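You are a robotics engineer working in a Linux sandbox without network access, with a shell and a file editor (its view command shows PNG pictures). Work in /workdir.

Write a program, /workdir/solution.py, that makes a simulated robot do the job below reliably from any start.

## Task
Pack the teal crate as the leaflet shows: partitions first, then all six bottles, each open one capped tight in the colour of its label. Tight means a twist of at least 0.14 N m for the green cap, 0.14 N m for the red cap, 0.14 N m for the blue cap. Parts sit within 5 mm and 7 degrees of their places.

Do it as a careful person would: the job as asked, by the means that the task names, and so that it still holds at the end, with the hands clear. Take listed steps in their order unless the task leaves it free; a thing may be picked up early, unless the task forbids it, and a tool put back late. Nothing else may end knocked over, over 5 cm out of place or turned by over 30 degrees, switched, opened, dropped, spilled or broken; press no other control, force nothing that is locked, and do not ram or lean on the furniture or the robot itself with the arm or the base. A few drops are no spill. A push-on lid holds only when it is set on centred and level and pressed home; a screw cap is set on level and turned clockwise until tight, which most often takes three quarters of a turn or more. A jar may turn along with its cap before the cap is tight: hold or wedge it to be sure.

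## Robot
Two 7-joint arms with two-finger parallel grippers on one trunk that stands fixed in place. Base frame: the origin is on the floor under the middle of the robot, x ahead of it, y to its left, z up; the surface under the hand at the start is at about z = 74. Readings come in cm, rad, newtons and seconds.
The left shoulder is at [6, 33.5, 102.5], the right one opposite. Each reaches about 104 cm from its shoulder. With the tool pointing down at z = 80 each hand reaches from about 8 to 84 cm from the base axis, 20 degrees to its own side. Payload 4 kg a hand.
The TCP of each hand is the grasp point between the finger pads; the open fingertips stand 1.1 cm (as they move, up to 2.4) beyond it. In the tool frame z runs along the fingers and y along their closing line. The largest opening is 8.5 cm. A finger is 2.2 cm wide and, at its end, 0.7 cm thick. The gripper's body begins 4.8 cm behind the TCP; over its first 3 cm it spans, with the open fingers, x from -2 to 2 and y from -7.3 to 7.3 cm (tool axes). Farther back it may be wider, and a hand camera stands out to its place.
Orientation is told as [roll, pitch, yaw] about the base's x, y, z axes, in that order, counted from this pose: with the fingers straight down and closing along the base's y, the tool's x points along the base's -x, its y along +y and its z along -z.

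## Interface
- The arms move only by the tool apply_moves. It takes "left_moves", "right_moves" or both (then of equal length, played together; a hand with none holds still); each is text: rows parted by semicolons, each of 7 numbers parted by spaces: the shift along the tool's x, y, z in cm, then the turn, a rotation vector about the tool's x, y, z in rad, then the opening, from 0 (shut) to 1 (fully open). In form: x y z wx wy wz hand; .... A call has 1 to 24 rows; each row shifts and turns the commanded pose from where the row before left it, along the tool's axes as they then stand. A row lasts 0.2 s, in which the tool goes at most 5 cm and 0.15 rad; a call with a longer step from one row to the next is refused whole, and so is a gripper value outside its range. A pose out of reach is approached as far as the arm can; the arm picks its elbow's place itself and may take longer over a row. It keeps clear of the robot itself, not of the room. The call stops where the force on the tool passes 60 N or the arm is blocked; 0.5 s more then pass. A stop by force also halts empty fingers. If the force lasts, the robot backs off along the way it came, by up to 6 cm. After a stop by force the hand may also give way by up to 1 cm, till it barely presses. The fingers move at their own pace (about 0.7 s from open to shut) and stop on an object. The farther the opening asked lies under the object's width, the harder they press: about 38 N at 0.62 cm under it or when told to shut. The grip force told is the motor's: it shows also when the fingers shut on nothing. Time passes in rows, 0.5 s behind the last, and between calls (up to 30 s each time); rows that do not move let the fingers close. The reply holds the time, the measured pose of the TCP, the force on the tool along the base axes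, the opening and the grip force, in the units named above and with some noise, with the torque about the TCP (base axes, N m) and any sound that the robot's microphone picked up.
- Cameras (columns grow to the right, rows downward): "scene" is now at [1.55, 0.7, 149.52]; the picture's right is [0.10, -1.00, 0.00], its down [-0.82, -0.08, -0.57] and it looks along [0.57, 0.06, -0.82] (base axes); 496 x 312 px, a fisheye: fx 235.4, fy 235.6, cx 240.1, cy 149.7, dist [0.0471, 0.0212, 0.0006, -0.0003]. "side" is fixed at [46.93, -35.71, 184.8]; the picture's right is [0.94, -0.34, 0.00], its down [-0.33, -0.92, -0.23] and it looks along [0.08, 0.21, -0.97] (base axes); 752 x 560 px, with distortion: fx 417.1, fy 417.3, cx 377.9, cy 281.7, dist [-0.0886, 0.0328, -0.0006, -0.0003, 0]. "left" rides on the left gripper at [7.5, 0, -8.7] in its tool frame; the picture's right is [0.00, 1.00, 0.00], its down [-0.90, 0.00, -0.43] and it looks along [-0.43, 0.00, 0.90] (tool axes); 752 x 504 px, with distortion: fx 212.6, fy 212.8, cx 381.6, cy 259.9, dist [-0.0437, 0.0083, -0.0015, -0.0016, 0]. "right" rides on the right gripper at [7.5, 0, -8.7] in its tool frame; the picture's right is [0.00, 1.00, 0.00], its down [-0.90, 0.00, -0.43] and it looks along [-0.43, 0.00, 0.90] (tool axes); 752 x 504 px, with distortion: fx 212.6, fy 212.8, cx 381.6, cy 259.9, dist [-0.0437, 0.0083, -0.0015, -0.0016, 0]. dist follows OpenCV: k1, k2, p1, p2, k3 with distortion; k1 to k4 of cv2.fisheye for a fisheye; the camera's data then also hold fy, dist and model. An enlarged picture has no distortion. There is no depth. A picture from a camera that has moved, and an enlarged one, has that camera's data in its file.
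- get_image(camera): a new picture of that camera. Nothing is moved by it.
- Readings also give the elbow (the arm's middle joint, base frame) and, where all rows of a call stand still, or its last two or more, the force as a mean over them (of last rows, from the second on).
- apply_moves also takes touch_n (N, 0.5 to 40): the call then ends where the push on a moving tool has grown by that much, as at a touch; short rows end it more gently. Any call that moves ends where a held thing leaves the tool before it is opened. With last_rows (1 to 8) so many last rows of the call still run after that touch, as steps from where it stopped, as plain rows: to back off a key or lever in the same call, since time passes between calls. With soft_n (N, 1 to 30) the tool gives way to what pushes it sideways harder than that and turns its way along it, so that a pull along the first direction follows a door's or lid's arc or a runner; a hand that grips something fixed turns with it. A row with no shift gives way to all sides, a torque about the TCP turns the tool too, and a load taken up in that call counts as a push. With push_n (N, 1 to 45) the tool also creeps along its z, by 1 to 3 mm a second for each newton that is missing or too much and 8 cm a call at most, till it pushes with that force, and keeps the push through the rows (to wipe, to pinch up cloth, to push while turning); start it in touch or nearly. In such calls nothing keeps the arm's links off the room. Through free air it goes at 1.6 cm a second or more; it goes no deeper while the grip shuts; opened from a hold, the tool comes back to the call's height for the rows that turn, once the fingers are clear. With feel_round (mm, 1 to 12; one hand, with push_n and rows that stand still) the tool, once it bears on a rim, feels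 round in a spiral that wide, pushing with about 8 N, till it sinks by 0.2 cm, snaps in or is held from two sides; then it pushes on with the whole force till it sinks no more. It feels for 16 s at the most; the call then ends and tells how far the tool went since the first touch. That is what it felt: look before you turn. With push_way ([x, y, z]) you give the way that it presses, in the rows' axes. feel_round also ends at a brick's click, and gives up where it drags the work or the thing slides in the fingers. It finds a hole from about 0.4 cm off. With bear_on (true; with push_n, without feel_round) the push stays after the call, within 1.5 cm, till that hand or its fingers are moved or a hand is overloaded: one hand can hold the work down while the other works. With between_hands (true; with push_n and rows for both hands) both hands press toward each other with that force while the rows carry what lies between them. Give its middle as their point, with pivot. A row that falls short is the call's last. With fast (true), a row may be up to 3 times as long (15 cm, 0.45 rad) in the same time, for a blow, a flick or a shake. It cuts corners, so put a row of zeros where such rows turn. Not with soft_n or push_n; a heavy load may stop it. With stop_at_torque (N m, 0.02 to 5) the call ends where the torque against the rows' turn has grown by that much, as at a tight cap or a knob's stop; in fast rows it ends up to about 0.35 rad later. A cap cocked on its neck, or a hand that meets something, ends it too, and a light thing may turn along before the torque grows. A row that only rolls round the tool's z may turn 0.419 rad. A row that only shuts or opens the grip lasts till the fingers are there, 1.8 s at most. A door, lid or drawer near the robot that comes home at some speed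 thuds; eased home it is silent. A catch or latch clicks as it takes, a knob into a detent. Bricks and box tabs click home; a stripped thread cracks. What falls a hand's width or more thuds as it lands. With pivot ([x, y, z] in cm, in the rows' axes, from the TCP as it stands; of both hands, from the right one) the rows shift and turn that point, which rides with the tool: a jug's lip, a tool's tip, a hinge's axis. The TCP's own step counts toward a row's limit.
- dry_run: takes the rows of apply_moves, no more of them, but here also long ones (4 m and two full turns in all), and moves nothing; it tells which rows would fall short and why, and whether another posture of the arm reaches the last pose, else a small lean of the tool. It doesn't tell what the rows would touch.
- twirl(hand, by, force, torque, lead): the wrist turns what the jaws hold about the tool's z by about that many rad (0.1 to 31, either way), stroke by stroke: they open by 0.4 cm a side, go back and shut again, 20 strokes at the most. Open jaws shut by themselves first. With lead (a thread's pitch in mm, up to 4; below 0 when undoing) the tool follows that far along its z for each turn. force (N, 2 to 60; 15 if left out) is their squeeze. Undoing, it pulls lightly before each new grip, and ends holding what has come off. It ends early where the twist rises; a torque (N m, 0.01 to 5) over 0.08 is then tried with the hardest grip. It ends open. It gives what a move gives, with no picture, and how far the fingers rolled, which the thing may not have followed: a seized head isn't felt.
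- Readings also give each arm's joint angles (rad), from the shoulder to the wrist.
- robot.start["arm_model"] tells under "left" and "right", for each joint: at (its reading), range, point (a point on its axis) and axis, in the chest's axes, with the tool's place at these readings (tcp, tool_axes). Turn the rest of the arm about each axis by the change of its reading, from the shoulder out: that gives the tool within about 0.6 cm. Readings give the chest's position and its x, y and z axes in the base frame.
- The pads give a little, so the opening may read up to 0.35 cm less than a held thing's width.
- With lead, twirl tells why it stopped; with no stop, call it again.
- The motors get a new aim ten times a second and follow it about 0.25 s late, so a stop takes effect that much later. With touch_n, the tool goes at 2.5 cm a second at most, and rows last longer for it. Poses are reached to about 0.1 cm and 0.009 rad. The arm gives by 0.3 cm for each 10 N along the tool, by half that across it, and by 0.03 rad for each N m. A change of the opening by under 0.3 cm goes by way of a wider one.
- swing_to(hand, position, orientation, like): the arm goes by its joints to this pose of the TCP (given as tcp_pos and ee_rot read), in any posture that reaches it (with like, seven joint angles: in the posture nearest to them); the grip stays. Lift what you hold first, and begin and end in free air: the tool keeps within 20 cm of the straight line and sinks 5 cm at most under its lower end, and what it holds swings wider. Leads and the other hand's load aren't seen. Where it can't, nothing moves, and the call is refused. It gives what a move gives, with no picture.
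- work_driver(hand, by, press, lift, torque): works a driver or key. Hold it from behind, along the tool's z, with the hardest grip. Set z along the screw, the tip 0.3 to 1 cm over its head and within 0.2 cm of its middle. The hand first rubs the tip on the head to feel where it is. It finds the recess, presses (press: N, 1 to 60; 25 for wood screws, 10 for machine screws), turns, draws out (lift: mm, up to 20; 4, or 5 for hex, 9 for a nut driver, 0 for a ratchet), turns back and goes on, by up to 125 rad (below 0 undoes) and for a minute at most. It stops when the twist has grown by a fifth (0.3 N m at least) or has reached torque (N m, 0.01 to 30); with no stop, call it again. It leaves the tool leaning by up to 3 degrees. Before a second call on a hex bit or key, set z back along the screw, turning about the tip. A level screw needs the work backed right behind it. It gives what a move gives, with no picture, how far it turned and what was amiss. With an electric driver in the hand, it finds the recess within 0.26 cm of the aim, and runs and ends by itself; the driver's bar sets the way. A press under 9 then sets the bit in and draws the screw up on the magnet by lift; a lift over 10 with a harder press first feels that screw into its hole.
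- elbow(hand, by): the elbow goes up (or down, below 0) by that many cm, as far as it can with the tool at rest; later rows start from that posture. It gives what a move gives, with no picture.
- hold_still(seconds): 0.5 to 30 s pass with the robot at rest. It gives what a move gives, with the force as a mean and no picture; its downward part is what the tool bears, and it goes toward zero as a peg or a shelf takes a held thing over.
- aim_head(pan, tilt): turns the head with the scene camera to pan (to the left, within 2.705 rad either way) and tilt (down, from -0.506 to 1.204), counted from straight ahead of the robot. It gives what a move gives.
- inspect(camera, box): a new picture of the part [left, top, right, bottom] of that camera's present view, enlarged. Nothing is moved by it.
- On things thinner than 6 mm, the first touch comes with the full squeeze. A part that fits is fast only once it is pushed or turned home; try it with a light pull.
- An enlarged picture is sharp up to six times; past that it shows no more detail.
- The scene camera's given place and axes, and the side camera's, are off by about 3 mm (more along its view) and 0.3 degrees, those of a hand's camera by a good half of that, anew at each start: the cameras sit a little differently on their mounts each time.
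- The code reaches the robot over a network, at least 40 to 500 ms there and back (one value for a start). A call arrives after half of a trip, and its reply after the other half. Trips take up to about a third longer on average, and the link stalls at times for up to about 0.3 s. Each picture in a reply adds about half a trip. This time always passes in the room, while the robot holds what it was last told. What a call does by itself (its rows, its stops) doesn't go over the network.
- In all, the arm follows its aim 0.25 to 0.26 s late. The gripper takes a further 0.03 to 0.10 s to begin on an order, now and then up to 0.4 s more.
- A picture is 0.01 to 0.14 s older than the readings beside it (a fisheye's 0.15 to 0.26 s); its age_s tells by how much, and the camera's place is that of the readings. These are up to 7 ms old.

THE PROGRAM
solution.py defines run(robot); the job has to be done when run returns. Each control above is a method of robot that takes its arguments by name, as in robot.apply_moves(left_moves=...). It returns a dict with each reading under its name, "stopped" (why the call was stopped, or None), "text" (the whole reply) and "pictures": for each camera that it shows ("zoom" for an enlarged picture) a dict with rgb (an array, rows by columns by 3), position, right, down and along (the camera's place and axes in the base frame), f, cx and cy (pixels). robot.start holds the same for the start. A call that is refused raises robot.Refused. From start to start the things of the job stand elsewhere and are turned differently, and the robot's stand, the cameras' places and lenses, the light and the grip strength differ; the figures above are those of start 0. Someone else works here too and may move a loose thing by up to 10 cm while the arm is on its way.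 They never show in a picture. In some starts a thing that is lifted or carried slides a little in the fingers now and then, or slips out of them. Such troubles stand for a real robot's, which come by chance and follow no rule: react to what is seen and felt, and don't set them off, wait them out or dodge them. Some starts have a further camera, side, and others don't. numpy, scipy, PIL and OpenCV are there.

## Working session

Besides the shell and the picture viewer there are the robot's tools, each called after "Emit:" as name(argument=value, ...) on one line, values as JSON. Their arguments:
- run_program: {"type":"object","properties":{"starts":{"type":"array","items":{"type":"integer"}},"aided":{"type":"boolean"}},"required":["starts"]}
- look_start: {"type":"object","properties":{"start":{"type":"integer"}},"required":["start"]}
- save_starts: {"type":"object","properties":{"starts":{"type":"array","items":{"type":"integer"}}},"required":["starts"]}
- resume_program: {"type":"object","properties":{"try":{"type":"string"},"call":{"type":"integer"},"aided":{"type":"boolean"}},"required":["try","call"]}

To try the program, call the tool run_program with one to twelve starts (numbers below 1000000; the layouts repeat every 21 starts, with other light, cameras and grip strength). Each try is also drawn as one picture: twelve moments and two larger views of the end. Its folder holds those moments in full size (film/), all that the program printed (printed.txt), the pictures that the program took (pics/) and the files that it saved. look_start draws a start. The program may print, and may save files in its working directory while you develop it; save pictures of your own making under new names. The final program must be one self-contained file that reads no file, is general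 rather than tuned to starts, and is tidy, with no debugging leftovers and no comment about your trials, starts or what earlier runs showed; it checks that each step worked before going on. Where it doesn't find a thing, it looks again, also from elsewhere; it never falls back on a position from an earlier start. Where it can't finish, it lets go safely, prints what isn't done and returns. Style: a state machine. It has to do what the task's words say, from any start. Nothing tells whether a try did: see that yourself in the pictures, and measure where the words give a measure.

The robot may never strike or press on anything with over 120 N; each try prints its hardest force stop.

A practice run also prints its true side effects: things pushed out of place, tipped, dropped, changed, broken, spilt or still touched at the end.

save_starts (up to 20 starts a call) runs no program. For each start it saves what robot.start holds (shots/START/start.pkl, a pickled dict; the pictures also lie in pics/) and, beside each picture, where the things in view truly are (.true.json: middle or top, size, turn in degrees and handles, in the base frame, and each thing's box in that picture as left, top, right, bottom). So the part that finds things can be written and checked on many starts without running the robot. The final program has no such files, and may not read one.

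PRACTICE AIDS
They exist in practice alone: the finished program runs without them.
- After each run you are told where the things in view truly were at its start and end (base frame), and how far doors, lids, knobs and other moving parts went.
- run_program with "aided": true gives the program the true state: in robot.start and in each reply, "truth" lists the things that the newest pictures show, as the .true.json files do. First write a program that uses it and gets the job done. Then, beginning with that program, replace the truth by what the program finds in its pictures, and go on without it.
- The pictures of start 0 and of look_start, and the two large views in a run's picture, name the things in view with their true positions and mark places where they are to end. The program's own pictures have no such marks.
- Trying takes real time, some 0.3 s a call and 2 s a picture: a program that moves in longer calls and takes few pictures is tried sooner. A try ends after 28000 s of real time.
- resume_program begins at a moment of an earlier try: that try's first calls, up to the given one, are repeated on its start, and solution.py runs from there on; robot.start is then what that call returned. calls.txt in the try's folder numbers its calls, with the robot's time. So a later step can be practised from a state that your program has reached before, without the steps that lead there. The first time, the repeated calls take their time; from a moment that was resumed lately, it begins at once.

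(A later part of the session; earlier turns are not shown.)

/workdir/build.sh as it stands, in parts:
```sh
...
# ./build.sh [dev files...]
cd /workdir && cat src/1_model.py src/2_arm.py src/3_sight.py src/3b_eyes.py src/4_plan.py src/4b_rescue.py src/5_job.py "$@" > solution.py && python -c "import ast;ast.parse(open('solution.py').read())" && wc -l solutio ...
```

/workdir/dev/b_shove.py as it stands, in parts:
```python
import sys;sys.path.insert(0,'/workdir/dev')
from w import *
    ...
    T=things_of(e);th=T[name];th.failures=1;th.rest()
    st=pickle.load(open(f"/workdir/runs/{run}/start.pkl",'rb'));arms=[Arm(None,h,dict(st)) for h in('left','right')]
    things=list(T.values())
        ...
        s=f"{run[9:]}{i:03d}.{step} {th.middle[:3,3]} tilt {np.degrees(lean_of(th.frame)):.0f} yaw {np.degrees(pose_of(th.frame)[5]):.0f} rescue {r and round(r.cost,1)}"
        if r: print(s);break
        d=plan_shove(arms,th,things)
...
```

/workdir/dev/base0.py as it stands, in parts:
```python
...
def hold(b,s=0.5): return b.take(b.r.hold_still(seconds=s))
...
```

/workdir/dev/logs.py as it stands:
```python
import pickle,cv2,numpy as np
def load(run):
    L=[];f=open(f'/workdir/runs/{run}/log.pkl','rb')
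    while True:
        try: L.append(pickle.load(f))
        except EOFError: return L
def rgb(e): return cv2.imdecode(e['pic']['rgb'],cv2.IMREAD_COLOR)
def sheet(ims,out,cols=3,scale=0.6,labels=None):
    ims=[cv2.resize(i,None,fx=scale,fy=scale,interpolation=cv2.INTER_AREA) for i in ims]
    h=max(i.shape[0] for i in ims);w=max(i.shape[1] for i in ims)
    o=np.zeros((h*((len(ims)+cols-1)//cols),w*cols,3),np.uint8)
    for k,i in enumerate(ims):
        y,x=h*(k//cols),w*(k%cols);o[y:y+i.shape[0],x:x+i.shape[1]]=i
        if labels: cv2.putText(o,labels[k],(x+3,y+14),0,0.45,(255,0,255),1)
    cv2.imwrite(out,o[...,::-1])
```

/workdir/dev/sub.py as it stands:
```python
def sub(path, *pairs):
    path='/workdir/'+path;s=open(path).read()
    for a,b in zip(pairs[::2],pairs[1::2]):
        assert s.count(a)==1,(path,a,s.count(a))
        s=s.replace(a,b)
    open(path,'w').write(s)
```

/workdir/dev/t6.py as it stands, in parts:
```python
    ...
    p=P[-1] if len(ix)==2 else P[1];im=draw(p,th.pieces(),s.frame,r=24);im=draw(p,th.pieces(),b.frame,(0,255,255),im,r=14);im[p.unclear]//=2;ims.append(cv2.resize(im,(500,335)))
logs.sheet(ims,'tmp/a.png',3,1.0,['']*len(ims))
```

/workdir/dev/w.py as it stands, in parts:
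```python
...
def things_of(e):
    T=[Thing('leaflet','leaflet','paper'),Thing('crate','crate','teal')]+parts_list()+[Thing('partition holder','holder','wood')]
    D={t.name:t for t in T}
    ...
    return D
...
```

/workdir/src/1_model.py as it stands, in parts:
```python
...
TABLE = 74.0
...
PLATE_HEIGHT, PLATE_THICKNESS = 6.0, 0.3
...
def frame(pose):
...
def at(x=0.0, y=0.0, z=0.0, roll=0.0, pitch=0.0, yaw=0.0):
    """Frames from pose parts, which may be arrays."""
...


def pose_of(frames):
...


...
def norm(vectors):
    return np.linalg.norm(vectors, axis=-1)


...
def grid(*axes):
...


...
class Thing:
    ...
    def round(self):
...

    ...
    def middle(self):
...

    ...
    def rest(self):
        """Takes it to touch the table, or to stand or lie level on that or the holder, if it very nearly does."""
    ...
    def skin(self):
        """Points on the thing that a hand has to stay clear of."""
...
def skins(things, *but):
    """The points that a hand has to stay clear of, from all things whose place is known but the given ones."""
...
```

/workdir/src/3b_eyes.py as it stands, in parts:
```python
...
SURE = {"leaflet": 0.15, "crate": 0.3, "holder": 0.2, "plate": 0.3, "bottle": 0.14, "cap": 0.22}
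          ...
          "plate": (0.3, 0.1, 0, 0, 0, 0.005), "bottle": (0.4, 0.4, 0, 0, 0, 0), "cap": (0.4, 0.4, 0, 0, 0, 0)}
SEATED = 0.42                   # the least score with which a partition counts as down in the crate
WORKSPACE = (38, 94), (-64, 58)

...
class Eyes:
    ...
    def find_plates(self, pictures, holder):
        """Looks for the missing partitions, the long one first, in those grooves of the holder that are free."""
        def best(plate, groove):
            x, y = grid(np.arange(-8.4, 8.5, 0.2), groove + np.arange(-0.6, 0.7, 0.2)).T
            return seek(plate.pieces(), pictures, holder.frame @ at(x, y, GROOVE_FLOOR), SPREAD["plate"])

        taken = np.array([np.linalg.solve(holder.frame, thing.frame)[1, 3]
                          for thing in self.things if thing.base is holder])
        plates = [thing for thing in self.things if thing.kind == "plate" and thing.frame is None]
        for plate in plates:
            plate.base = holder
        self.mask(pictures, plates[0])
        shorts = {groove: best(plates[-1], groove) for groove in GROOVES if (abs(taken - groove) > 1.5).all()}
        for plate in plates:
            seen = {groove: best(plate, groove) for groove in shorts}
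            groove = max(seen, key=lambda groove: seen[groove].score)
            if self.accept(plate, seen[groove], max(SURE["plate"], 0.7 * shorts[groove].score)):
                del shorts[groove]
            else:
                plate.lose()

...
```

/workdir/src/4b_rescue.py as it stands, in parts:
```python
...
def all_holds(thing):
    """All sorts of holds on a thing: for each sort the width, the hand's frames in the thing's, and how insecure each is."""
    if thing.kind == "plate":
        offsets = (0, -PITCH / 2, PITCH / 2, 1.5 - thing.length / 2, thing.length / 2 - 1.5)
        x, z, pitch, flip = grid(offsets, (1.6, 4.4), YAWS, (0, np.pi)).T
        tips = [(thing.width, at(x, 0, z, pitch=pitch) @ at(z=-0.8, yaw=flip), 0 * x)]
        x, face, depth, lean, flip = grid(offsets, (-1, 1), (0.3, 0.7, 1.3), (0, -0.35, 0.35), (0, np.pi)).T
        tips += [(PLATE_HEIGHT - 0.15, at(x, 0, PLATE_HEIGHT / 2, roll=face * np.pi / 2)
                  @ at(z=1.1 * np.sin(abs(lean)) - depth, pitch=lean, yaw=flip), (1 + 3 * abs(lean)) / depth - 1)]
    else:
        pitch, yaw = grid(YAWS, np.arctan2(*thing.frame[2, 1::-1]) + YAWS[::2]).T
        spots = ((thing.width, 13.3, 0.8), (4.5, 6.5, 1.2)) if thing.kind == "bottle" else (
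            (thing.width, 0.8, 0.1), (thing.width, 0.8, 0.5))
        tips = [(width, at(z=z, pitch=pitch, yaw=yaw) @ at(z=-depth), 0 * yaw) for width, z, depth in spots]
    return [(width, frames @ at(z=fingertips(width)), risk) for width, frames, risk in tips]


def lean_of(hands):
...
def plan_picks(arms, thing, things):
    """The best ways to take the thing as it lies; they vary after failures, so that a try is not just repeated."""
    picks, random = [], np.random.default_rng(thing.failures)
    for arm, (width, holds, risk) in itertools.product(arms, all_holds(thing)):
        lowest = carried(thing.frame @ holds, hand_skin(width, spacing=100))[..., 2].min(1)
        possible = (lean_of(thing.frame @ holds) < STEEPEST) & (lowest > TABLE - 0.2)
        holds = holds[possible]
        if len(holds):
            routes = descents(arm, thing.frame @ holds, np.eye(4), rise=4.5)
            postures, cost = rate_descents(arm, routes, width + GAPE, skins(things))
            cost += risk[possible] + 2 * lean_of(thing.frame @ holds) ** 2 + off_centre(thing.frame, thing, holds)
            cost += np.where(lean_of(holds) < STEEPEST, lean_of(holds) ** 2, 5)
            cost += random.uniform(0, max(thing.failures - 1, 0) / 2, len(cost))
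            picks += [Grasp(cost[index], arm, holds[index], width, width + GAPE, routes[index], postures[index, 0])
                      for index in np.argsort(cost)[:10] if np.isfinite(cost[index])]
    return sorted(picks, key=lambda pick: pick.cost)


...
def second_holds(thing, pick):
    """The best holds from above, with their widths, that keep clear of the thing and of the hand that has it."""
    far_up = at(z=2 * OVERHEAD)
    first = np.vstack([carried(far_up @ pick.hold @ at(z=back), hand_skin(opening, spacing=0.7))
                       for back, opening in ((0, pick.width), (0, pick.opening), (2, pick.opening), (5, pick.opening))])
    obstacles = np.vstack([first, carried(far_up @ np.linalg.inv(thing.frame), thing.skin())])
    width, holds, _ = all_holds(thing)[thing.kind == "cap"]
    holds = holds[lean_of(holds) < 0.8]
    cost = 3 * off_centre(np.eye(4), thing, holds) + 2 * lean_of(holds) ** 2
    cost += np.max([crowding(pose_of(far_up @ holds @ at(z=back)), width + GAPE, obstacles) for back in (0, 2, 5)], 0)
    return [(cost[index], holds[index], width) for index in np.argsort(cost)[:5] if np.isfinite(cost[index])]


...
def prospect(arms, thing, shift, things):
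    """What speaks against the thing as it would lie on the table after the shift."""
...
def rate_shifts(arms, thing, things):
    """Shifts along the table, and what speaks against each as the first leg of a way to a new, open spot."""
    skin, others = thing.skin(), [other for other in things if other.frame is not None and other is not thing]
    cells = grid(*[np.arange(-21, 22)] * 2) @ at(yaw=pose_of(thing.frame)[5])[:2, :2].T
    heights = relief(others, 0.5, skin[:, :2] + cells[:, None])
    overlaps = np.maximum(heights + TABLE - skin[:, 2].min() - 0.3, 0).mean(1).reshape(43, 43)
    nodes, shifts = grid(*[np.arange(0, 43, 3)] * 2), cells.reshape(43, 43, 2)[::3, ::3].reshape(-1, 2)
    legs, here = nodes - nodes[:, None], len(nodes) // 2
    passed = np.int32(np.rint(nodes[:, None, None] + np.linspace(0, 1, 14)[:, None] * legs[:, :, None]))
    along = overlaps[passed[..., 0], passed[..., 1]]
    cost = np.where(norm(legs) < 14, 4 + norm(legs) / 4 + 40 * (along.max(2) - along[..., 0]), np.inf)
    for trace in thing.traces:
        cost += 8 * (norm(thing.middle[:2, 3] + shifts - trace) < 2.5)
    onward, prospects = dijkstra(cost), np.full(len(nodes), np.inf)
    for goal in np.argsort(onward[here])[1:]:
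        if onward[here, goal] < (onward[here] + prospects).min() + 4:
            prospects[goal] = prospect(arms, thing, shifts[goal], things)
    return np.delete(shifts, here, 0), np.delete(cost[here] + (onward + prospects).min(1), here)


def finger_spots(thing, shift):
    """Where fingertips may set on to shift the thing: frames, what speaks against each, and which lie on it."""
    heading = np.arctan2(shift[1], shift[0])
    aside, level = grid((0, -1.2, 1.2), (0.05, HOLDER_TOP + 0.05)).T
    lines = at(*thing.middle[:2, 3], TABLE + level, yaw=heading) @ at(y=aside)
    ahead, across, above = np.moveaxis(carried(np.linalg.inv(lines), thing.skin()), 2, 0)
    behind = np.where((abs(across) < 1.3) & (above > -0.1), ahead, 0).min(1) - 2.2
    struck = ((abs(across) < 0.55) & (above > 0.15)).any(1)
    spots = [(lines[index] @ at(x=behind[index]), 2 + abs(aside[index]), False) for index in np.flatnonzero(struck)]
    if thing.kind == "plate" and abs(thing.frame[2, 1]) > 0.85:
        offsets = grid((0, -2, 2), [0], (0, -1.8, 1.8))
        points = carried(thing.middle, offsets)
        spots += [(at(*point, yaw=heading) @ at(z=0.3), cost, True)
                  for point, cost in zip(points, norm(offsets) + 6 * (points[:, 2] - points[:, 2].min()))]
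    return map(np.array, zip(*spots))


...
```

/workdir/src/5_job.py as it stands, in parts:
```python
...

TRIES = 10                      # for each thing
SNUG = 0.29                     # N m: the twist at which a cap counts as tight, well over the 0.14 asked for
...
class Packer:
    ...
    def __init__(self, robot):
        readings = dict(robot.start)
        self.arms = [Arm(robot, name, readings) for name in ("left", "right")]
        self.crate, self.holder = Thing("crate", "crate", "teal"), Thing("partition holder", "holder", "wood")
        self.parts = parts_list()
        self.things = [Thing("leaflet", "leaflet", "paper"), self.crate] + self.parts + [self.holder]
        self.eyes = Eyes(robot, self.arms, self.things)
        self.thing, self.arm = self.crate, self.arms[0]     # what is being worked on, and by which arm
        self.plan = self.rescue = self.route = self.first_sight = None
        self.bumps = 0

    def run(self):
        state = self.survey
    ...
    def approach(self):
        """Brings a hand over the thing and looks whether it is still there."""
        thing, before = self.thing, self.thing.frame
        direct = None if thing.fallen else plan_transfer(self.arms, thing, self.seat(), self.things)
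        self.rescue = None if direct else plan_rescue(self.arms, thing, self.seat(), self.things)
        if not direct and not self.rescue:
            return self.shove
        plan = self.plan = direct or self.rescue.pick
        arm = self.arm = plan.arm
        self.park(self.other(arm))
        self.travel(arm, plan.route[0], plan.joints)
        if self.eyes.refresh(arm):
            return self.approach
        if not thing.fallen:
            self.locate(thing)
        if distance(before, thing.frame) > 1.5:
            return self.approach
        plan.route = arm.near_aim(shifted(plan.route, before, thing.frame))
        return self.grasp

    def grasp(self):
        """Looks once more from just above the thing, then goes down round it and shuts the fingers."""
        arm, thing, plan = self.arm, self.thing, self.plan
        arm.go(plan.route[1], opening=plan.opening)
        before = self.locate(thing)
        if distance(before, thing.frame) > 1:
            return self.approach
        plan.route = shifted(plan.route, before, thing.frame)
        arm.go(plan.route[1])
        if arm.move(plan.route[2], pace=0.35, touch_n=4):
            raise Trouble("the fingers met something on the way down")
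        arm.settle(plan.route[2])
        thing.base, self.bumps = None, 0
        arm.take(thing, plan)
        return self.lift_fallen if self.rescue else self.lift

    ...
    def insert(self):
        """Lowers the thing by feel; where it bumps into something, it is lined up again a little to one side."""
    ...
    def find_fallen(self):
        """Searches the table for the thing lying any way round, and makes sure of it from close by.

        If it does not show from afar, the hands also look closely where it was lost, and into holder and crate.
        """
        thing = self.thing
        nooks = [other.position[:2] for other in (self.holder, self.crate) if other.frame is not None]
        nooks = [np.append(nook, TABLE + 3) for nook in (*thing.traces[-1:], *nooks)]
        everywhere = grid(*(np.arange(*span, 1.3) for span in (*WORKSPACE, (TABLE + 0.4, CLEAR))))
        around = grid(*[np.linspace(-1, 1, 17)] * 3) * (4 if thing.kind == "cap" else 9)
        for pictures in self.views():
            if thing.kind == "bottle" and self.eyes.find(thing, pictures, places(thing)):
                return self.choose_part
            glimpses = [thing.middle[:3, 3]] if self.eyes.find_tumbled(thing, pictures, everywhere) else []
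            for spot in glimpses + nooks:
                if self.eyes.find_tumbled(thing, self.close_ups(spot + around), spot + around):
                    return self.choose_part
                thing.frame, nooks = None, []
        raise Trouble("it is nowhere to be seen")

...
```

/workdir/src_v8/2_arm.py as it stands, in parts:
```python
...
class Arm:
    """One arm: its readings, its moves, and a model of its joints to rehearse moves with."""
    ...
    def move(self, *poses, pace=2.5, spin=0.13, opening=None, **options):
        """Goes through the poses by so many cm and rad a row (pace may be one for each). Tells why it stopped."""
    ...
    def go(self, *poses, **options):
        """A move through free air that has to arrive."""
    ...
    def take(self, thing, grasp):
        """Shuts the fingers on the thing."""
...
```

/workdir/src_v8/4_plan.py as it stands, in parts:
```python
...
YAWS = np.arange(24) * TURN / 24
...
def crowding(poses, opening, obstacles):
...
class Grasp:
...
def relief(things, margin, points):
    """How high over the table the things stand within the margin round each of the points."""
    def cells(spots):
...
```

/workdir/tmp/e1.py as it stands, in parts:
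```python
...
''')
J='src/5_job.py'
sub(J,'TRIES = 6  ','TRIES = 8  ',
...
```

```bash
cd /workdir && cat > tmp/e.py <<'EOF'
import sys;sys.path.insert(0,'/workdir/dev')
from sub import sub
sub('src/3b_eyes.py',
'''SEATED = 0.42                   # the least score with which a partition counts as down in the crate
''','''GROOVED, SEATED = 0.38, 0.42    # the least scores for a partition in a groove of the holder, and down in the crate
''','max(SURE["plate"], 0.7 * shorts','max(GROOVED, 0.7 * shorts')
sub('src/4b_rescue.py',
'''        x, z, pitch, flip = grid(offsets, (1.6, 4.4), YAWS, (0, np.pi)).T
        tips = [(thing.width, at(x, 0, z, pitch=pitch) @ at(z=-0.8, yaw=flip), 0 * x)]
''','''        x, z, pitch, flip = grid(offsets, (0.1, 1.6, 4.4, 5.9), YAWS, (0, np.pi)).T
        shallow = abs(z - PLATE_HEIGHT / 2) > 2
        tips = [(thing.width, at(x, 0, z, pitch=pitch) @ at(z=-0.8, yaw=flip), 4.0 * shallow)]
''',
'''            cost += risk[possible] + 2 * lean_of''','''            cost += crowding(routes[:, 2], width, skins(things, thing)) / 4
            cost += risk[possible] + 2 * lean_of''',
'''    width, holds, _ = all_holds(thing)[thing.kind == "cap"]
    holds = holds[lean_of(holds) < 0.8]
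''','''    width, holds, risk = all_holds(thing)[thing.kind == "cap"]
    holds = holds[(lean_of(holds) < 0.8) & (risk == 0)]
''',
'''            prospects[goal] = prospect(arms, thing, shifts[goal], things)
''','''            propped = relief(others, 0, skin[:, :2] + shifts[goal]).any()
            prospects[goal] = 40 if propped else prospect(arms, thing, shifts[goal], things)
''',
'''        spots += [(at(*point, yaw=heading) @ at(z=0.3), cost, True)
                  for point, cost in zip(points, norm(offsets) + 6 * (points[:, 2] - points[:, 2].min()))]
''','''        costs = norm(offsets) + 6 * (points[:, 2] - points[:, 2].min()) + 30 * norm(thing.frame[:2, 1])
        spots += [(at(*point, yaw=heading) @ at(z=0.3), cost, True) for point, cost in zip(points, costs)]
''')
sub('src/5_job.py',
'TRIES = 10 ','TRIES = 14 ',
'''        self.bumps = 0

    def run''','''        self.misses = self.bumps = 0        # failed tries in a row to take the thing, and to insert it

    def run''',
'''        if not direct and not self.rescue:
            return self.shove
''','''        if not direct and (not self.rescue or self.misses > 1):
            return self.shove
''',
'''        arm.go(plan.route[1])
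        if arm.move(plan.route[2], pace=0.35''','''        arm.go(plan.route[1])
        self.misses += 1
        if arm.move(plan.route[2], pace=0.35''',
'''        thing.base, self.bumps = None, 0
        arm.take(thing, plan)
''','''        thing.base = None
        arm.take(thing, plan)
        self.misses = self.bumps = 0
''',
'''        thing = self.thing
        loose = thing.kind''','''        thing, self.misses = self.thing, 0
        loose = thing.kind''')
sub('dev/b_shove.py',"cases=[","cases=[('030_start197',40),('030_start198',104),('030_start212',41),('030_start213',65),('030_start213',81),('030_start214',84),('030_start214',102),",
"        if r: print(s);break","        if r: print(s,r.pick.width,r.pick.hold[:3,3],np.degrees(lean_of(frame(r.pick.route[2]))).round());break")
EOF
python tmp/e.py;  time sh dev/two.sh dev/b_shove.py
```

```text
170-01.0 [76.83 14.36 75.16] tilt 77 yaw 80 rescue None cpu 8.7 left cost 46.0 top False [75.06  7.92 76.71  0.   -0.4   5.33] by [ 1.76 10.35]
170-01.1 [78.35 23.24 74.15] tilt 90 yaw 80 rescue None cpu 13.8 left cost 35.9 top True [79.69 24.36 77.11  0.   -0.4   0.62] by [-2.45  3.46]
170-01.2 [75.89 26.7  74.15] tilt 90 yaw 80 rescue 15.3 5.85 [2.7  1.65 3.  ] 0.0
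172-01.0 [65.54 22.49 75.45] tilt 115 yaw 112 rescue None cpu 44.9 left cost 19.6 top False [71.87 19.83 78.71  0.    0.4   4.63] by [-8.18  0.66]
172-01.1 [58.85 23.03 74.15] tilt 90 yaw 112 rescue 14.3 5.85 [-2.7   1.65  3.  ] 0.0
176-01.0 [70.08 14.65 78.22] tilt 30 yaw 176 rescue 19.6 5.85 [ 2.7  -1.25  3.  ] 61.0
170039.0 [74.77 10.68 75.83] tilt 106 yaw -124 rescue None cpu 9.4 left cost 41.5 top True [76.44 10.91 78.07 -0.   -0.4   0.43] by [ 4.26 11.61]
170039.1 [79.03 22.3  74.15] tilt 90 yaw -124 rescue 20.1 5.85 [-2.03  1.9   3.  ] 20.0
170046.0 [75.95 10.49 75.74] tilt 106 yaw 60 rescue None cpu 5.6 left cost 40.7 top True [77.89 12.1  78.01 -0.   -0.4   5.3 ] by [1.85 9.3 ]
170046.1 [77.8  19.79 74.15] tilt 90 yaw 60 rescue 17.7 5.85 [5.63 1.9  3.  ] 20.0
170054.0 [75.22  7.45 74.99] tilt 92 yaw -112 rescue None cpu 11.0 left cost 50.0 top True [74.86  8.32 77.95  0.   -0.4   5.11] by [1.14 2.77]
170054.1 [76.36 10.22 74.15] tilt 90 yaw -112 rescue None cpu 2.1 left cost 45.2 top True [75.49 10.58 77.11 -0.    0.4   2.75] by [1.14 2.77]
170054.2 [77.51 13.   74.15] tilt 90 yaw -112 rescue None cpu 2.6 left cost 34.6 top True [76.64 12.63 77.11  0.    0.4   3.54] by [ 4.58 11.09]
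170054.3 [82.09 24.09 74.15] tilt 90 yaw -112 rescue None cpu 9.0 left cost 29.0 top True [83.04 22.78 77.11  0.   -0.4   0.72] by [0.66 9.46]
170054.4 [82.75 33.55 74.15] tilt 90 yaw -112 rescue 18.6 5.85 [3.37 1.9  3.  ] 20.0
170080.0 [74.98  7.04 74.96] tilt 94 yaw -111 rescue None cpu 6.0 left cost 47.6 top True [74.6   7.9  77.92  0.   -0.4   5.12] by [3.89 1.7 ]
170080.1 [78.87  8.74 74.15] tilt 90 yaw -111 rescue None cpu 3.4 left cost 45.4 top True [77.99  9.08 77.11  0.    0.4   2.77] by [-2.79  1.1 ]
170080.2 [76.08  9.83 74.15] tilt 90 yaw -111 rescue None cpu 2.3 left cost 45.5 top True [75.2  10.18 77.11  0.    0.4   2.77] by [1.1  2.79]
170080.3 [77.17 12.63 74.15] tilt 90 yaw -111 rescue None cpu 2.8 left cost 36.5 top True [76.79 13.49 77.11  0.   -0.4   5.12] by [3.29 8.38]
170080.4 [80.46 21.   74.15] tilt 90 yaw -111 rescue None cpu 6.0 left cost 31.2 top True [79.6  20.63 77.11  0.    0.4   3.55] by [3.29 8.38]
172070.0 [68.9  27.69 76.15] tilt 90 yaw 100 rescue None cpu 15.8 left cost 16.7 top True [68.21 27.05 79.11  0.    0.4   3.9 ] by [-7.88 -7.41]
172070.1 [61.02 20.28 74.15] tilt 90 yaw 100 rescue 14.4 5.85 [-2.7   1.65  3.  ] 0.0
176071.0 [76.28 25.85 76.15] tilt 90 yaw 53 rescue 21.6 5.85 [2.03 1.9  3.  ] 20.0
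176102.0 [77.94 24.51 75.79] tilt 116 yaw -127 rescue None cpu 12.0 left cost 25.2 top False [81.81 29.59 78.71  0.    0.4   4.06] by [-2.73 -3.58]
176102.1 [76.12 22.12 74.15] tilt 90 yaw -127 rescue 17.0 5.85 [2.7  1.65 3.  ] 0.0
176123.0 [79.4  21.5  74.15] tilt 90 yaw 68 rescue None cpu 3.6 left cost 22.2 top True [79.03 22.36 77.11  0.   -0.4   5.12] by [-1.12 -2.78]
176123.1 [78.28 18.71 74.15] tilt 90 yaw 68 rescue 21.4 5.85 [-0.67  1.9   3.  ] 20.0
197039.0 [76.19 19.77 75.45] tilt 109 yaw 48 rescue None cpu 8.7 left cost 53.3 top False [77.13 18.93 78.71  0.    0.4   2.41] by [-3.34  3.02]
197039.1 [73.97 21.78 74.15] tilt 90 yaw 48 rescue 16.2 5.85 [-2.7   1.65  3.  ] 0.0
198103.0 [71.39 17.24 75.63] tilt 119 yaw 69 rescue None cpu 47.6 left cost 24.5 top False [71.4  25.06 78.71  0.    0.4   3.02] by [ -1.68 -13.77]
198103.1 [69.89  4.96 74.15] tilt 90 yaw 69 rescue 14.1 5.85 [-2.7   1.65  3.  ] 0.0
212041.0 [71.24 14.04 76.15] tilt 90 yaw -103 rescue 16.8 5.85 [6.3  1.65 3.  ] 0.0
213065.0 [69.25 14.58 78.71] tilt 21 yaw 91 rescue None cpu 64.5 left cost 50.7 top False [68.19 21.88 78.71  0.    0.4   3.16] by [ 0.07 -4.5 ]
213065.1 [69.3  11.59 74.15] tilt 90 yaw 91 rescue None cpu 102.1
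213081.0 [69.22 14.8  78.86] tilt 12 yaw 88 rescue 8.7 0.3 [-1.88  0.    7.32] 32.0
214083.0 [65.79 21.22 75.42] tilt 113 yaw 99 rescue None cpu 22.1 left cost 17.0 top False [71.13 18.52 78.71  0.    0.4   4.4 ] by [-7.82  2.5 ]
214083.1 [59.4  23.26 74.15] tilt 90 yaw 99 rescue 15.4 5.85 [-2.7   1.65  3.  ] 0.0
214101.0 [66.66 20.28 75.5 ] tilt 116 yaw 104 rescue None cpu 27.2 left cost 17.0 top False [72.2  18.12 78.71  0.    0.4   4.5 ] by [-8.02  1.74]
214101.1 [60.1  21.7  74.15] tilt 90 yaw 104 rescue 15.0 5.85 [-2.7   1.65  3.  ] 0.0
real	6m3.610s
user	7m54.020s
sys	0m1.405s
```

```bash
cd /workdir && cat > dev/t8.py <<'EOF'
import sys;sys.path.insert(0,'/workdir/dev')
from w import *
run,i=sys.argv[1],int(sys.argv[2])
L=logs.load(run);e=L[i];name=e['name']
while e['belief'][name][0] is None or e['belief'][name][1]: i+=1;e=L[i]
T=things_of(e);th=T[name];th.failures=1;th.rest();print(i,e['tag'],th.middle[:3,3],[ (t['centre'],t['tilt']) for t in e['seen'] if 'partition' in t['name']])
st=pickle.load(open(f"/workdir/runs/{run}/start.pkl",'rb'));arms=[Arm(None,h,dict(st)) for h in('left','right')]
things=list(T.values());others=[o for o in things if o.frame is not None and o is not th]
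im=np.full((700,700,3),255,np.uint8);px=lambda p:np.int32(np.stack([350-(p[...,1]-th.middle[1,3])*12,350-(p[...,0]-th.middle[0,3])*12],-1))
for o in others: cv2.polylines(im,[cv2.convexHull(px(o.skin()))],True,(0,0,0))
cv2.polylines(im,[cv2.convexHull(px(th.skin()))],True,(0,0,255))
t0=time.process_time()
for s in grid(*[np.arange(-12,13,3)]*2)@at(yaw=pose_of(th.frame)[5])[:2,:2].T:
    pr=relief(others,0,th.skin()[:,:2]+s).any();c=prospect(arms,th,s,things)
    cv2.putText(im,f"{c:.0f}",tuple(map(int,px(th.middle[:2,3]+s)-(6,-3))),0,0.35,(200,0,200) if pr else (0,130,0))
print(time.process_time()-t0)
cv2.imwrite('tmp/a.png',im)
EOF
python dev/t8.py 030_start197 40
```

```text
64 find_fallen [76.55 20.84 75.53] [([76.6, 20.6, 75.2], 111), ([72.7, 36.3, 77.6], 0), ([73.9, 31.0, 77.6], 0), ([74.9, 32.7, 75.0], 0)]
16.25731647
```

View /workdir/tmp/a.png

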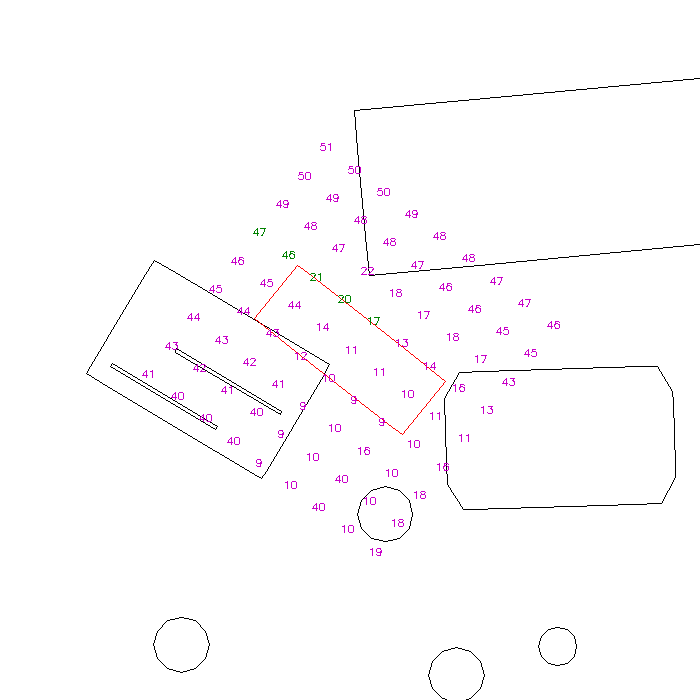

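```bash
cd /workdir && cat > tmp/e.py <<'EOF'
import sys;sys.path.insert(0,'/workdir/dev')
from sub import sub
sub('src/4b_rescue.py',
'''    heights = relief(others, 0.5, skin[:, :2] + cells[:, None])
    overlaps = np.maximum(heights + TABLE - skin[:, 2].min() - 0.3, 0).mean(1).reshape(43, 43)
''','''    heights = relief(others, 0, skin[:, :2] + cells[:, None]).reshape(43, 43, -1)
    overlaps = np.clip(heights + TABLE - skin[:, 2].min() - 0.3, 0, 2).mean(2)
    propped = (heights[::3, ::3] > 0).mean(2).ravel()
''','''            propped = relief(others, 0, skin[:, :2] + shifts[goal]).any()
            prospects[goal] = 40 if propped else prospect(arms, thing, shifts[goal], things)
''','''            prospects[goal] = min(200 * propped[goal], 20) + prospect(arms, thing, shifts[goal], things)
''','4 + norm(legs) / 4 + 40 * (','4 + norm(legs) / 4 + 80 * (')
EOF
python tmp/e.py;  time sh dev/two.sh dev/b_shove.py
```

```text
170-01.0 [76.83 14.36 75.16] tilt 77 yaw 80 rescue None cpu 26.3 left cost 41.0 top False [75.06  7.92 76.71  0.   -0.4   5.33] by [0.76 4.44]
170-01.1 [77.34 17.32 74.15] tilt 90 yaw 80 rescue None cpu 20.1 left cost 30.6 top True [76.57 16.78 77.11 -0.   -0.4   0.62] by [ 2.02 11.83]
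170-01.2 [79.35 29.15 74.15] tilt 90 yaw 80 rescue 21.8 5.85 [2.93 1.9  3.  ] 20.0
172-01.0 [65.54 22.49 75.45] tilt 115 yaw 112 rescue None cpu 54.4 left cost 19.6 top False [71.87 19.83 78.71  0.    0.4   4.63] by [-8.18  0.66]
172-01.1 [58.85 23.03 74.15] tilt 90 yaw 112 rescue 14.3 5.85 [-2.7   1.65  3.  ] 0.0
176-01.0 [70.08 14.65 78.22] tilt 30 yaw 176 rescue 19.6 5.85 [ 2.7  -1.25  3.  ] 61.0
170039.0 [74.77 10.68 75.83] tilt 106 yaw -124 rescue None cpu 25.9 left cost 44.1 top True [73.83 10.74 78.79  0.    0.4   3.09] by [9.22 8.24]
170039.1 [84.   18.93 74.15] tilt 90 yaw -124 rescue None cpu 21.2 left cost 27.1 top True [80.86 17.5  77.11  0.    0.4   4.12] by [-2.39 12.5 ]
170039.2 [81.61 31.43 74.15] tilt 90 yaw -124 rescue 15.2 5.85 [6.3  1.65 3.  ] 0.0
170046.0 [75.95 10.49 75.74] tilt 106 yaw 60 rescue None cpu 13.8 left cost 40.6 top True [77.5  11.07 78.01 -0.   -0.4   0.27] by [ 5.95 10.42]
170046.1 [81.89 20.91 74.15] tilt 90 yaw 60 rescue 19.9 5.85 [-3.37  1.9   3.  ] 20.0
170054.0 [75.22  7.45 74.99] tilt 92 yaw -112 rescue None cpu 16.4 left cost 48.7 top True [74.51  8.07 77.95  0.   -0.4   5.57] by [6.21 7.17]
170054.1 [81.43 14.62 74.15] tilt 90 yaw -112 rescue None cpu 13.9 left cost 32.4 top True [80.67 14.06 77.11  0.   -0.4   0.64] by [ 1.81 12.24]
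170054.2 [83.23 26.86 74.15] tilt 90 yaw -112 rescue None cpu 17.5 left cost 27.2 top True [81.85 24.3  77.11 -0.    0.4   4.  ] by [-0.48  6.69]
170054.3 [82.75 33.55 74.15] tilt 90 yaw -112 rescue 17.8 5.85 [3.37 1.9  3.  ] 20.0
170080.0 [74.98  7.04 74.96] tilt 94 yaw -111 rescue None cpu 31.1 left cost 53.8 top True [74.26  7.64 77.92 -0.   -0.4   5.59] by [6.08 7.28]
170080.1 [81.06 14.32 74.15] tilt 90 yaw -111 rescue None cpu 17.2 left cost 32.0 top True [80.18 14.67 77.11  0.    0.4   2.77] by [3.29 8.38]
170080.2 [84.35 22.7  74.15] tilt 90 yaw -111 rescue None cpu 20.0 left cost 28.9 top True [81.43 20.7  77.11  0.    0.4   4.14] by [-2.3  10.57]
170080.3 [82.05 33.27 74.15] tilt 90 yaw -111 rescue 17.6 5.85 [3.37 1.9  3.  ] 20.0
172070.0 [68.9  27.69 76.15] tilt 90 yaw 100 rescue None cpu 25.7 left cost 17.0 top True [68.63 26.79 79.11  0.   -0.4   1.27] by [-8.38 -4.46]
172070.1 [60.53 23.24 74.15] tilt 90 yaw 100 rescue 14.6 5.85 [-2.7   1.65  3.  ] 0.0
176071.0 [76.28 25.85 76.15] tilt 90 yaw 53 rescue 21.6 5.85 [2.03 1.9  3.  ] 20.0
176102.0 [77.94 24.51 75.79] tilt 116 yaw -127 rescue None cpu 26.3 left cost 25.2 top False [81.81 29.59 78.71  0.    0.4   4.06] by [-2.73 -3.58]
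176102.1 [76.12 22.12 74.15] tilt 90 yaw -127 rescue 17.0 5.85 [2.7  1.65 3.  ] 0.0
176123.0 [79.4  21.5  74.15] tilt 90 yaw 68 rescue None cpu 12.0 left cost 22.2 top True [79.03 22.36 77.11  0.   -0.4   5.12] by [-1.12 -2.78]
176123.1 [78.28 18.71 74.15] tilt 90 yaw 68 rescue 21.4 5.85 [-0.67  1.9   3.  ] 20.0
197039.0 [76.19 19.77 75.45] tilt 109 yaw 48 rescue None cpu 8.8 left cost 28.7 top False [69.81 21.59 78.71  0.   -0.4   4.76] by [5.74 0.29]
197039.1 [80.43 19.99 74.15] tilt 90 yaw 48 rescue 15.3 5.85 [-6.3   1.65  3.  ] 0.0
198103.0 [71.39 17.24 75.63] tilt 119 yaw 69 rescue None cpu 57.1 left cost 24.3 top False [71.4  25.06 78.71  0.    0.4   3.02] by [ -1.68 -13.77]
198103.1 [69.89  4.96 74.15] tilt 90 yaw 69 rescue 14.1 5.85 [-2.7   1.65  3.  ] 0.0
212041.0 [71.24 14.04 76.15] tilt 90 yaw -103 rescue 16.8 5.85 [6.3  1.65 3.  ] 0.0
213065.0 [69.25 14.58 78.71] tilt 21 yaw 91 rescue None cpu 114.2 left cost 39.1 top False [68.19 21.88 78.71  0.    0.4   3.16] by [ 0.07 -4.5 ]
213065.1 [69.3  11.59 74.15] tilt 90 yaw 91 rescue None cpu 144.0
213081.0 [69.22 14.8  78.86] tilt 12 yaw 88 rescue 8.7 0.3 [-1.88  0.    7.32] 32.0
214083.0 [65.79 21.22 75.42] tilt 113 yaw 99 rescue None cpu 40.7 left cost 17.0 top False [71.13 18.52 78.71  0.    0.4   4.4 ] by [-7.82  2.5 ]
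214083.1 [59.4  23.26 74.15] tilt 90 yaw 99 rescue 15.4 5.85 [-2.7   1.65  3.  ] 0.0
214101.0 [66.66 20.28 75.5 ] tilt 116 yaw 104 rescue None cpu 40.8 left cost 17.0 top False [72.2  18.12 78.71  0.    0.4   4.5 ] by [-8.02  1.74]
214101.1 [60.1  21.7  74.15] tilt 90 yaw 104 rescue 15.0 5.85 [-2.7   1.65  3.  ] 0.0
real	9m28.071s
user	13m17.580s
sys	0m2.061s
```

```bash
cd /workdir && cat > tmp/e.py <<'EOF'
import sys;sys.path.insert(0,'/workdir/dev')
from sub import sub
sub('src/4b_rescue.py',
'''    onward, prospects = dijkstra(cost), np.full(len(nodes), np.inf)
''','''    onward, prospects = dijkstra(cost), np.full(len(nodes), 45.0)
''','''        if onward[here, goal] < (onward[here] + prospects).min() + 4:
            prospects[goal] = min(200 * propped[goal], 20) + prospect(arms, thing, shifts[goal], things)
''','''        if onward[here, goal] + 6 < (onward[here] + prospects).min() and propped[goal] < 0.1:
            prospects[goal] = 200 * propped[goal] + prospect(arms, thing, shifts[goal], things)
''')
EOF
python tmp/e.py;  time sh dev/two.sh dev/b_shove.py | cut -c1-150; ./build.sh dev/watch.py dev/drop_plates.py
```

```text
170-01.0 [76.83 14.36 75.16] tilt 77 yaw 80 rescue None cpu 14.8 left cost 41.0 top False [75.06  7.92 76.71  0.   -0.4   5.33] by [0.76 4.44]
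170-01.1 [77.34 17.32 74.15] tilt 90 yaw 80 rescue None cpu 8.8 left cost 30.6 top True [76.57 16.78 77.11 -0.   -0.4   0.62] by [ 2.02 11.83]
170-01.2 [79.35 29.15 74.15] tilt 90 yaw 80 rescue 21.8 5.85 [2.93 1.9  3.  ] 20.0
172-01.0 [65.54 22.49 75.45] tilt 115 yaw 112 rescue None cpu 37.7 left cost 19.6 top False [71.87 19.83 78.71  0.    0.4   4.63] by [-8.18  0.66]
172-01.1 [58.85 23.03 74.15] tilt 90 yaw 112 rescue 14.3 5.85 [-2.7   1.65  3.  ] 0.0
176-01.0 [70.08 14.65 78.22] tilt 30 yaw 176 rescue 19.6 5.85 [ 2.7  -1.25  3.  ] 61.0
170039.0 [74.77 10.68 75.83] tilt 106 yaw -124 rescue None cpu 13.6 left cost 44.1 top True [73.83 10.74 78.79  0.    0.4   3.09] by [9.22 8.24]
170039.1 [84.   18.93 74.15] tilt 90 yaw -124 rescue None cpu 7.4 left cost 27.1 top True [80.86 17.5  77.11  0.    0.4   4.12] by [-2.39 12.5 ]
170039.2 [81.61 31.43 74.15] tilt 90 yaw -124 rescue 15.2 5.85 [6.3  1.65 3.  ] 0.0
170046.0 [75.95 10.49 75.74] tilt 106 yaw 60 rescue None cpu 7.6 left cost 40.6 top True [77.5  11.07 78.01 -0.   -0.4   0.27] by [ 5.95 10.42]
170046.1 [81.89 20.91 74.15] tilt 90 yaw 60 rescue 19.9 5.85 [-3.37  1.9   3.  ] 20.0
170054.0 [75.22  7.45 74.99] tilt 92 yaw -112 rescue None cpu 4.5 left cost 48.7 top True [74.51  8.07 77.95  0.   -0.4   5.57] by [6.21 7.17]
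170054.1 [81.43 14.62 74.15] tilt 90 yaw -112 rescue None cpu 8.0 left cost 32.4 top True [80.67 14.06 77.11  0.   -0.4   0.64] by [ 1.81 12.24]
170054.2 [83.23 26.86 74.15] tilt 90 yaw -112 rescue None cpu 13.4 left cost 27.2 top True [81.85 24.3  77.11 -0.    0.4   4.  ] by [-0.48  6.69]
170054.3 [82.75 33.55 74.15] tilt 90 yaw -112 rescue 17.8 5.85 [3.37 1.9  3.  ] 20.0
170080.0 [74.98  7.04 74.96] tilt 94 yaw -111 rescue None cpu 7.4 left cost 53.8 top True [74.26  7.64 77.92 -0.   -0.4   5.59] by [6.08 7.28]
170080.1 [81.06 14.32 74.15] tilt 90 yaw -111 rescue None cpu 6.7 left cost 32.0 top True [80.18 14.67 77.11  0.    0.4   2.77] by [3.29 8.38]
170080.2 [84.35 22.7  74.15] tilt 90 yaw -111 rescue None cpu 11.7 left cost 28.9 top True [81.43 20.7  77.11  0.    0.4   4.14] by [-2.3  10.57]
170080.3 [82.05 33.27 74.15] tilt 90 yaw -111 rescue 17.6 5.85 [3.37 1.9  3.  ] 20.0
172070.0 [68.9  27.69 76.15] tilt 90 yaw 100 rescue None cpu 3.5 left cost 17.0 top True [68.63 26.79 79.11  0.   -0.4   1.27] by [-8.38 -4.46]
172070.1 [60.53 23.24 74.15] tilt 90 yaw 100 rescue 14.6 5.85 [-2.7   1.65  3.  ] 0.0
176071.0 [76.28 25.85 76.15] tilt 90 yaw 53 rescue 21.6 5.85 [2.03 1.9  3.  ] 20.0
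176102.0 [77.94 24.51 75.79] tilt 116 yaw -127 rescue None cpu 10.0 left cost 25.2 top False [81.81 29.59 78.71  0.    0.4   4.06] by [-2.73 -3.58]
176102.1 [76.12 22.12 74.15] tilt 90 yaw -127 rescue 17.0 5.85 [2.7  1.65 3.  ] 0.0
176123.0 [79.4  21.5  74.15] tilt 90 yaw 68 rescue None cpu 5.6 left cost 22.2 top True [79.03 22.36 77.11  0.   -0.4   5.12] by [-1.12 -2.78]
176123.1 [78.28 18.71 74.15] tilt 90 yaw 68 rescue 21.4 5.85 [-0.67  1.9   3.  ] 20.0
197039.0 [76.19 19.77 75.45] tilt 109 yaw 48 rescue None cpu 5.9 left cost 28.7 top False [69.81 21.59 78.71  0.   -0.4   4.76] by [5.74 0.29]
197039.1 [80.43 19.99 74.15] tilt 90 yaw 48 rescue 15.3 5.85 [-6.3   1.65  3.  ] 0.0
198103.0 [71.39 17.24 75.63] tilt 119 yaw 69 rescue None cpu 29.1 left cost 24.3 top False [71.4  25.06 78.71  0.    0.4   3.02] by [ -1.68 -13.77]
198103.1 [69.89  4.96 74.15] tilt 90 yaw 69 rescue 14.1 5.85 [-2.7   1.65  3.  ] 0.0
212041.0 [71.24 14.04 76.15] tilt 90 yaw -103 rescue 16.8 5.85 [6.3  1.65 3.  ] 0.0
213065.0 [69.25 14.58 78.71] tilt 21 yaw 91 rescue None cpu 44.9 left cost 43.6 top False [68.19 21.88 78.71  0.    0.4   3.16] by [ 0.07 -4.5 ]
213065.1 [69.3  11.59 74.15] tilt 90 yaw 91 rescue None cpu 93.7
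213081.0 [69.22 14.8  78.86] tilt 12 yaw 88 rescue 8.7 0.3 [-1.88  0.    7.32] 32.0
214083.0 [65.79 21.22 75.42] tilt 113 yaw 99 rescue None cpu 18.7 left cost 17.0 top False [71.13 18.52 78.71  0.    0.4   4.4 ] by [-7.82  2.5 ]
214083.1 [59.4  23.26 74.15] tilt 90 yaw 99 rescue 15.4 5.85 [-2.7   1.65  3.  ] 0.0
214101.0 [66.66 20.28 75.5 ] tilt 116 yaw 104 rescue None cpu 18.9 left cost 17.0 top False [72.2  18.12 78.71  0.    0.4   4.5 ] by [-8.02  1.74]
214101.1 [60.1  21.7  74.15] tilt 90 yaw 104 rescue 15.0 5.85 [-2.7   1.65  3.  ] 0.0
2427 solution.py
real	5m11.929s
user	6m53.683s
sys	0m1.507s
```

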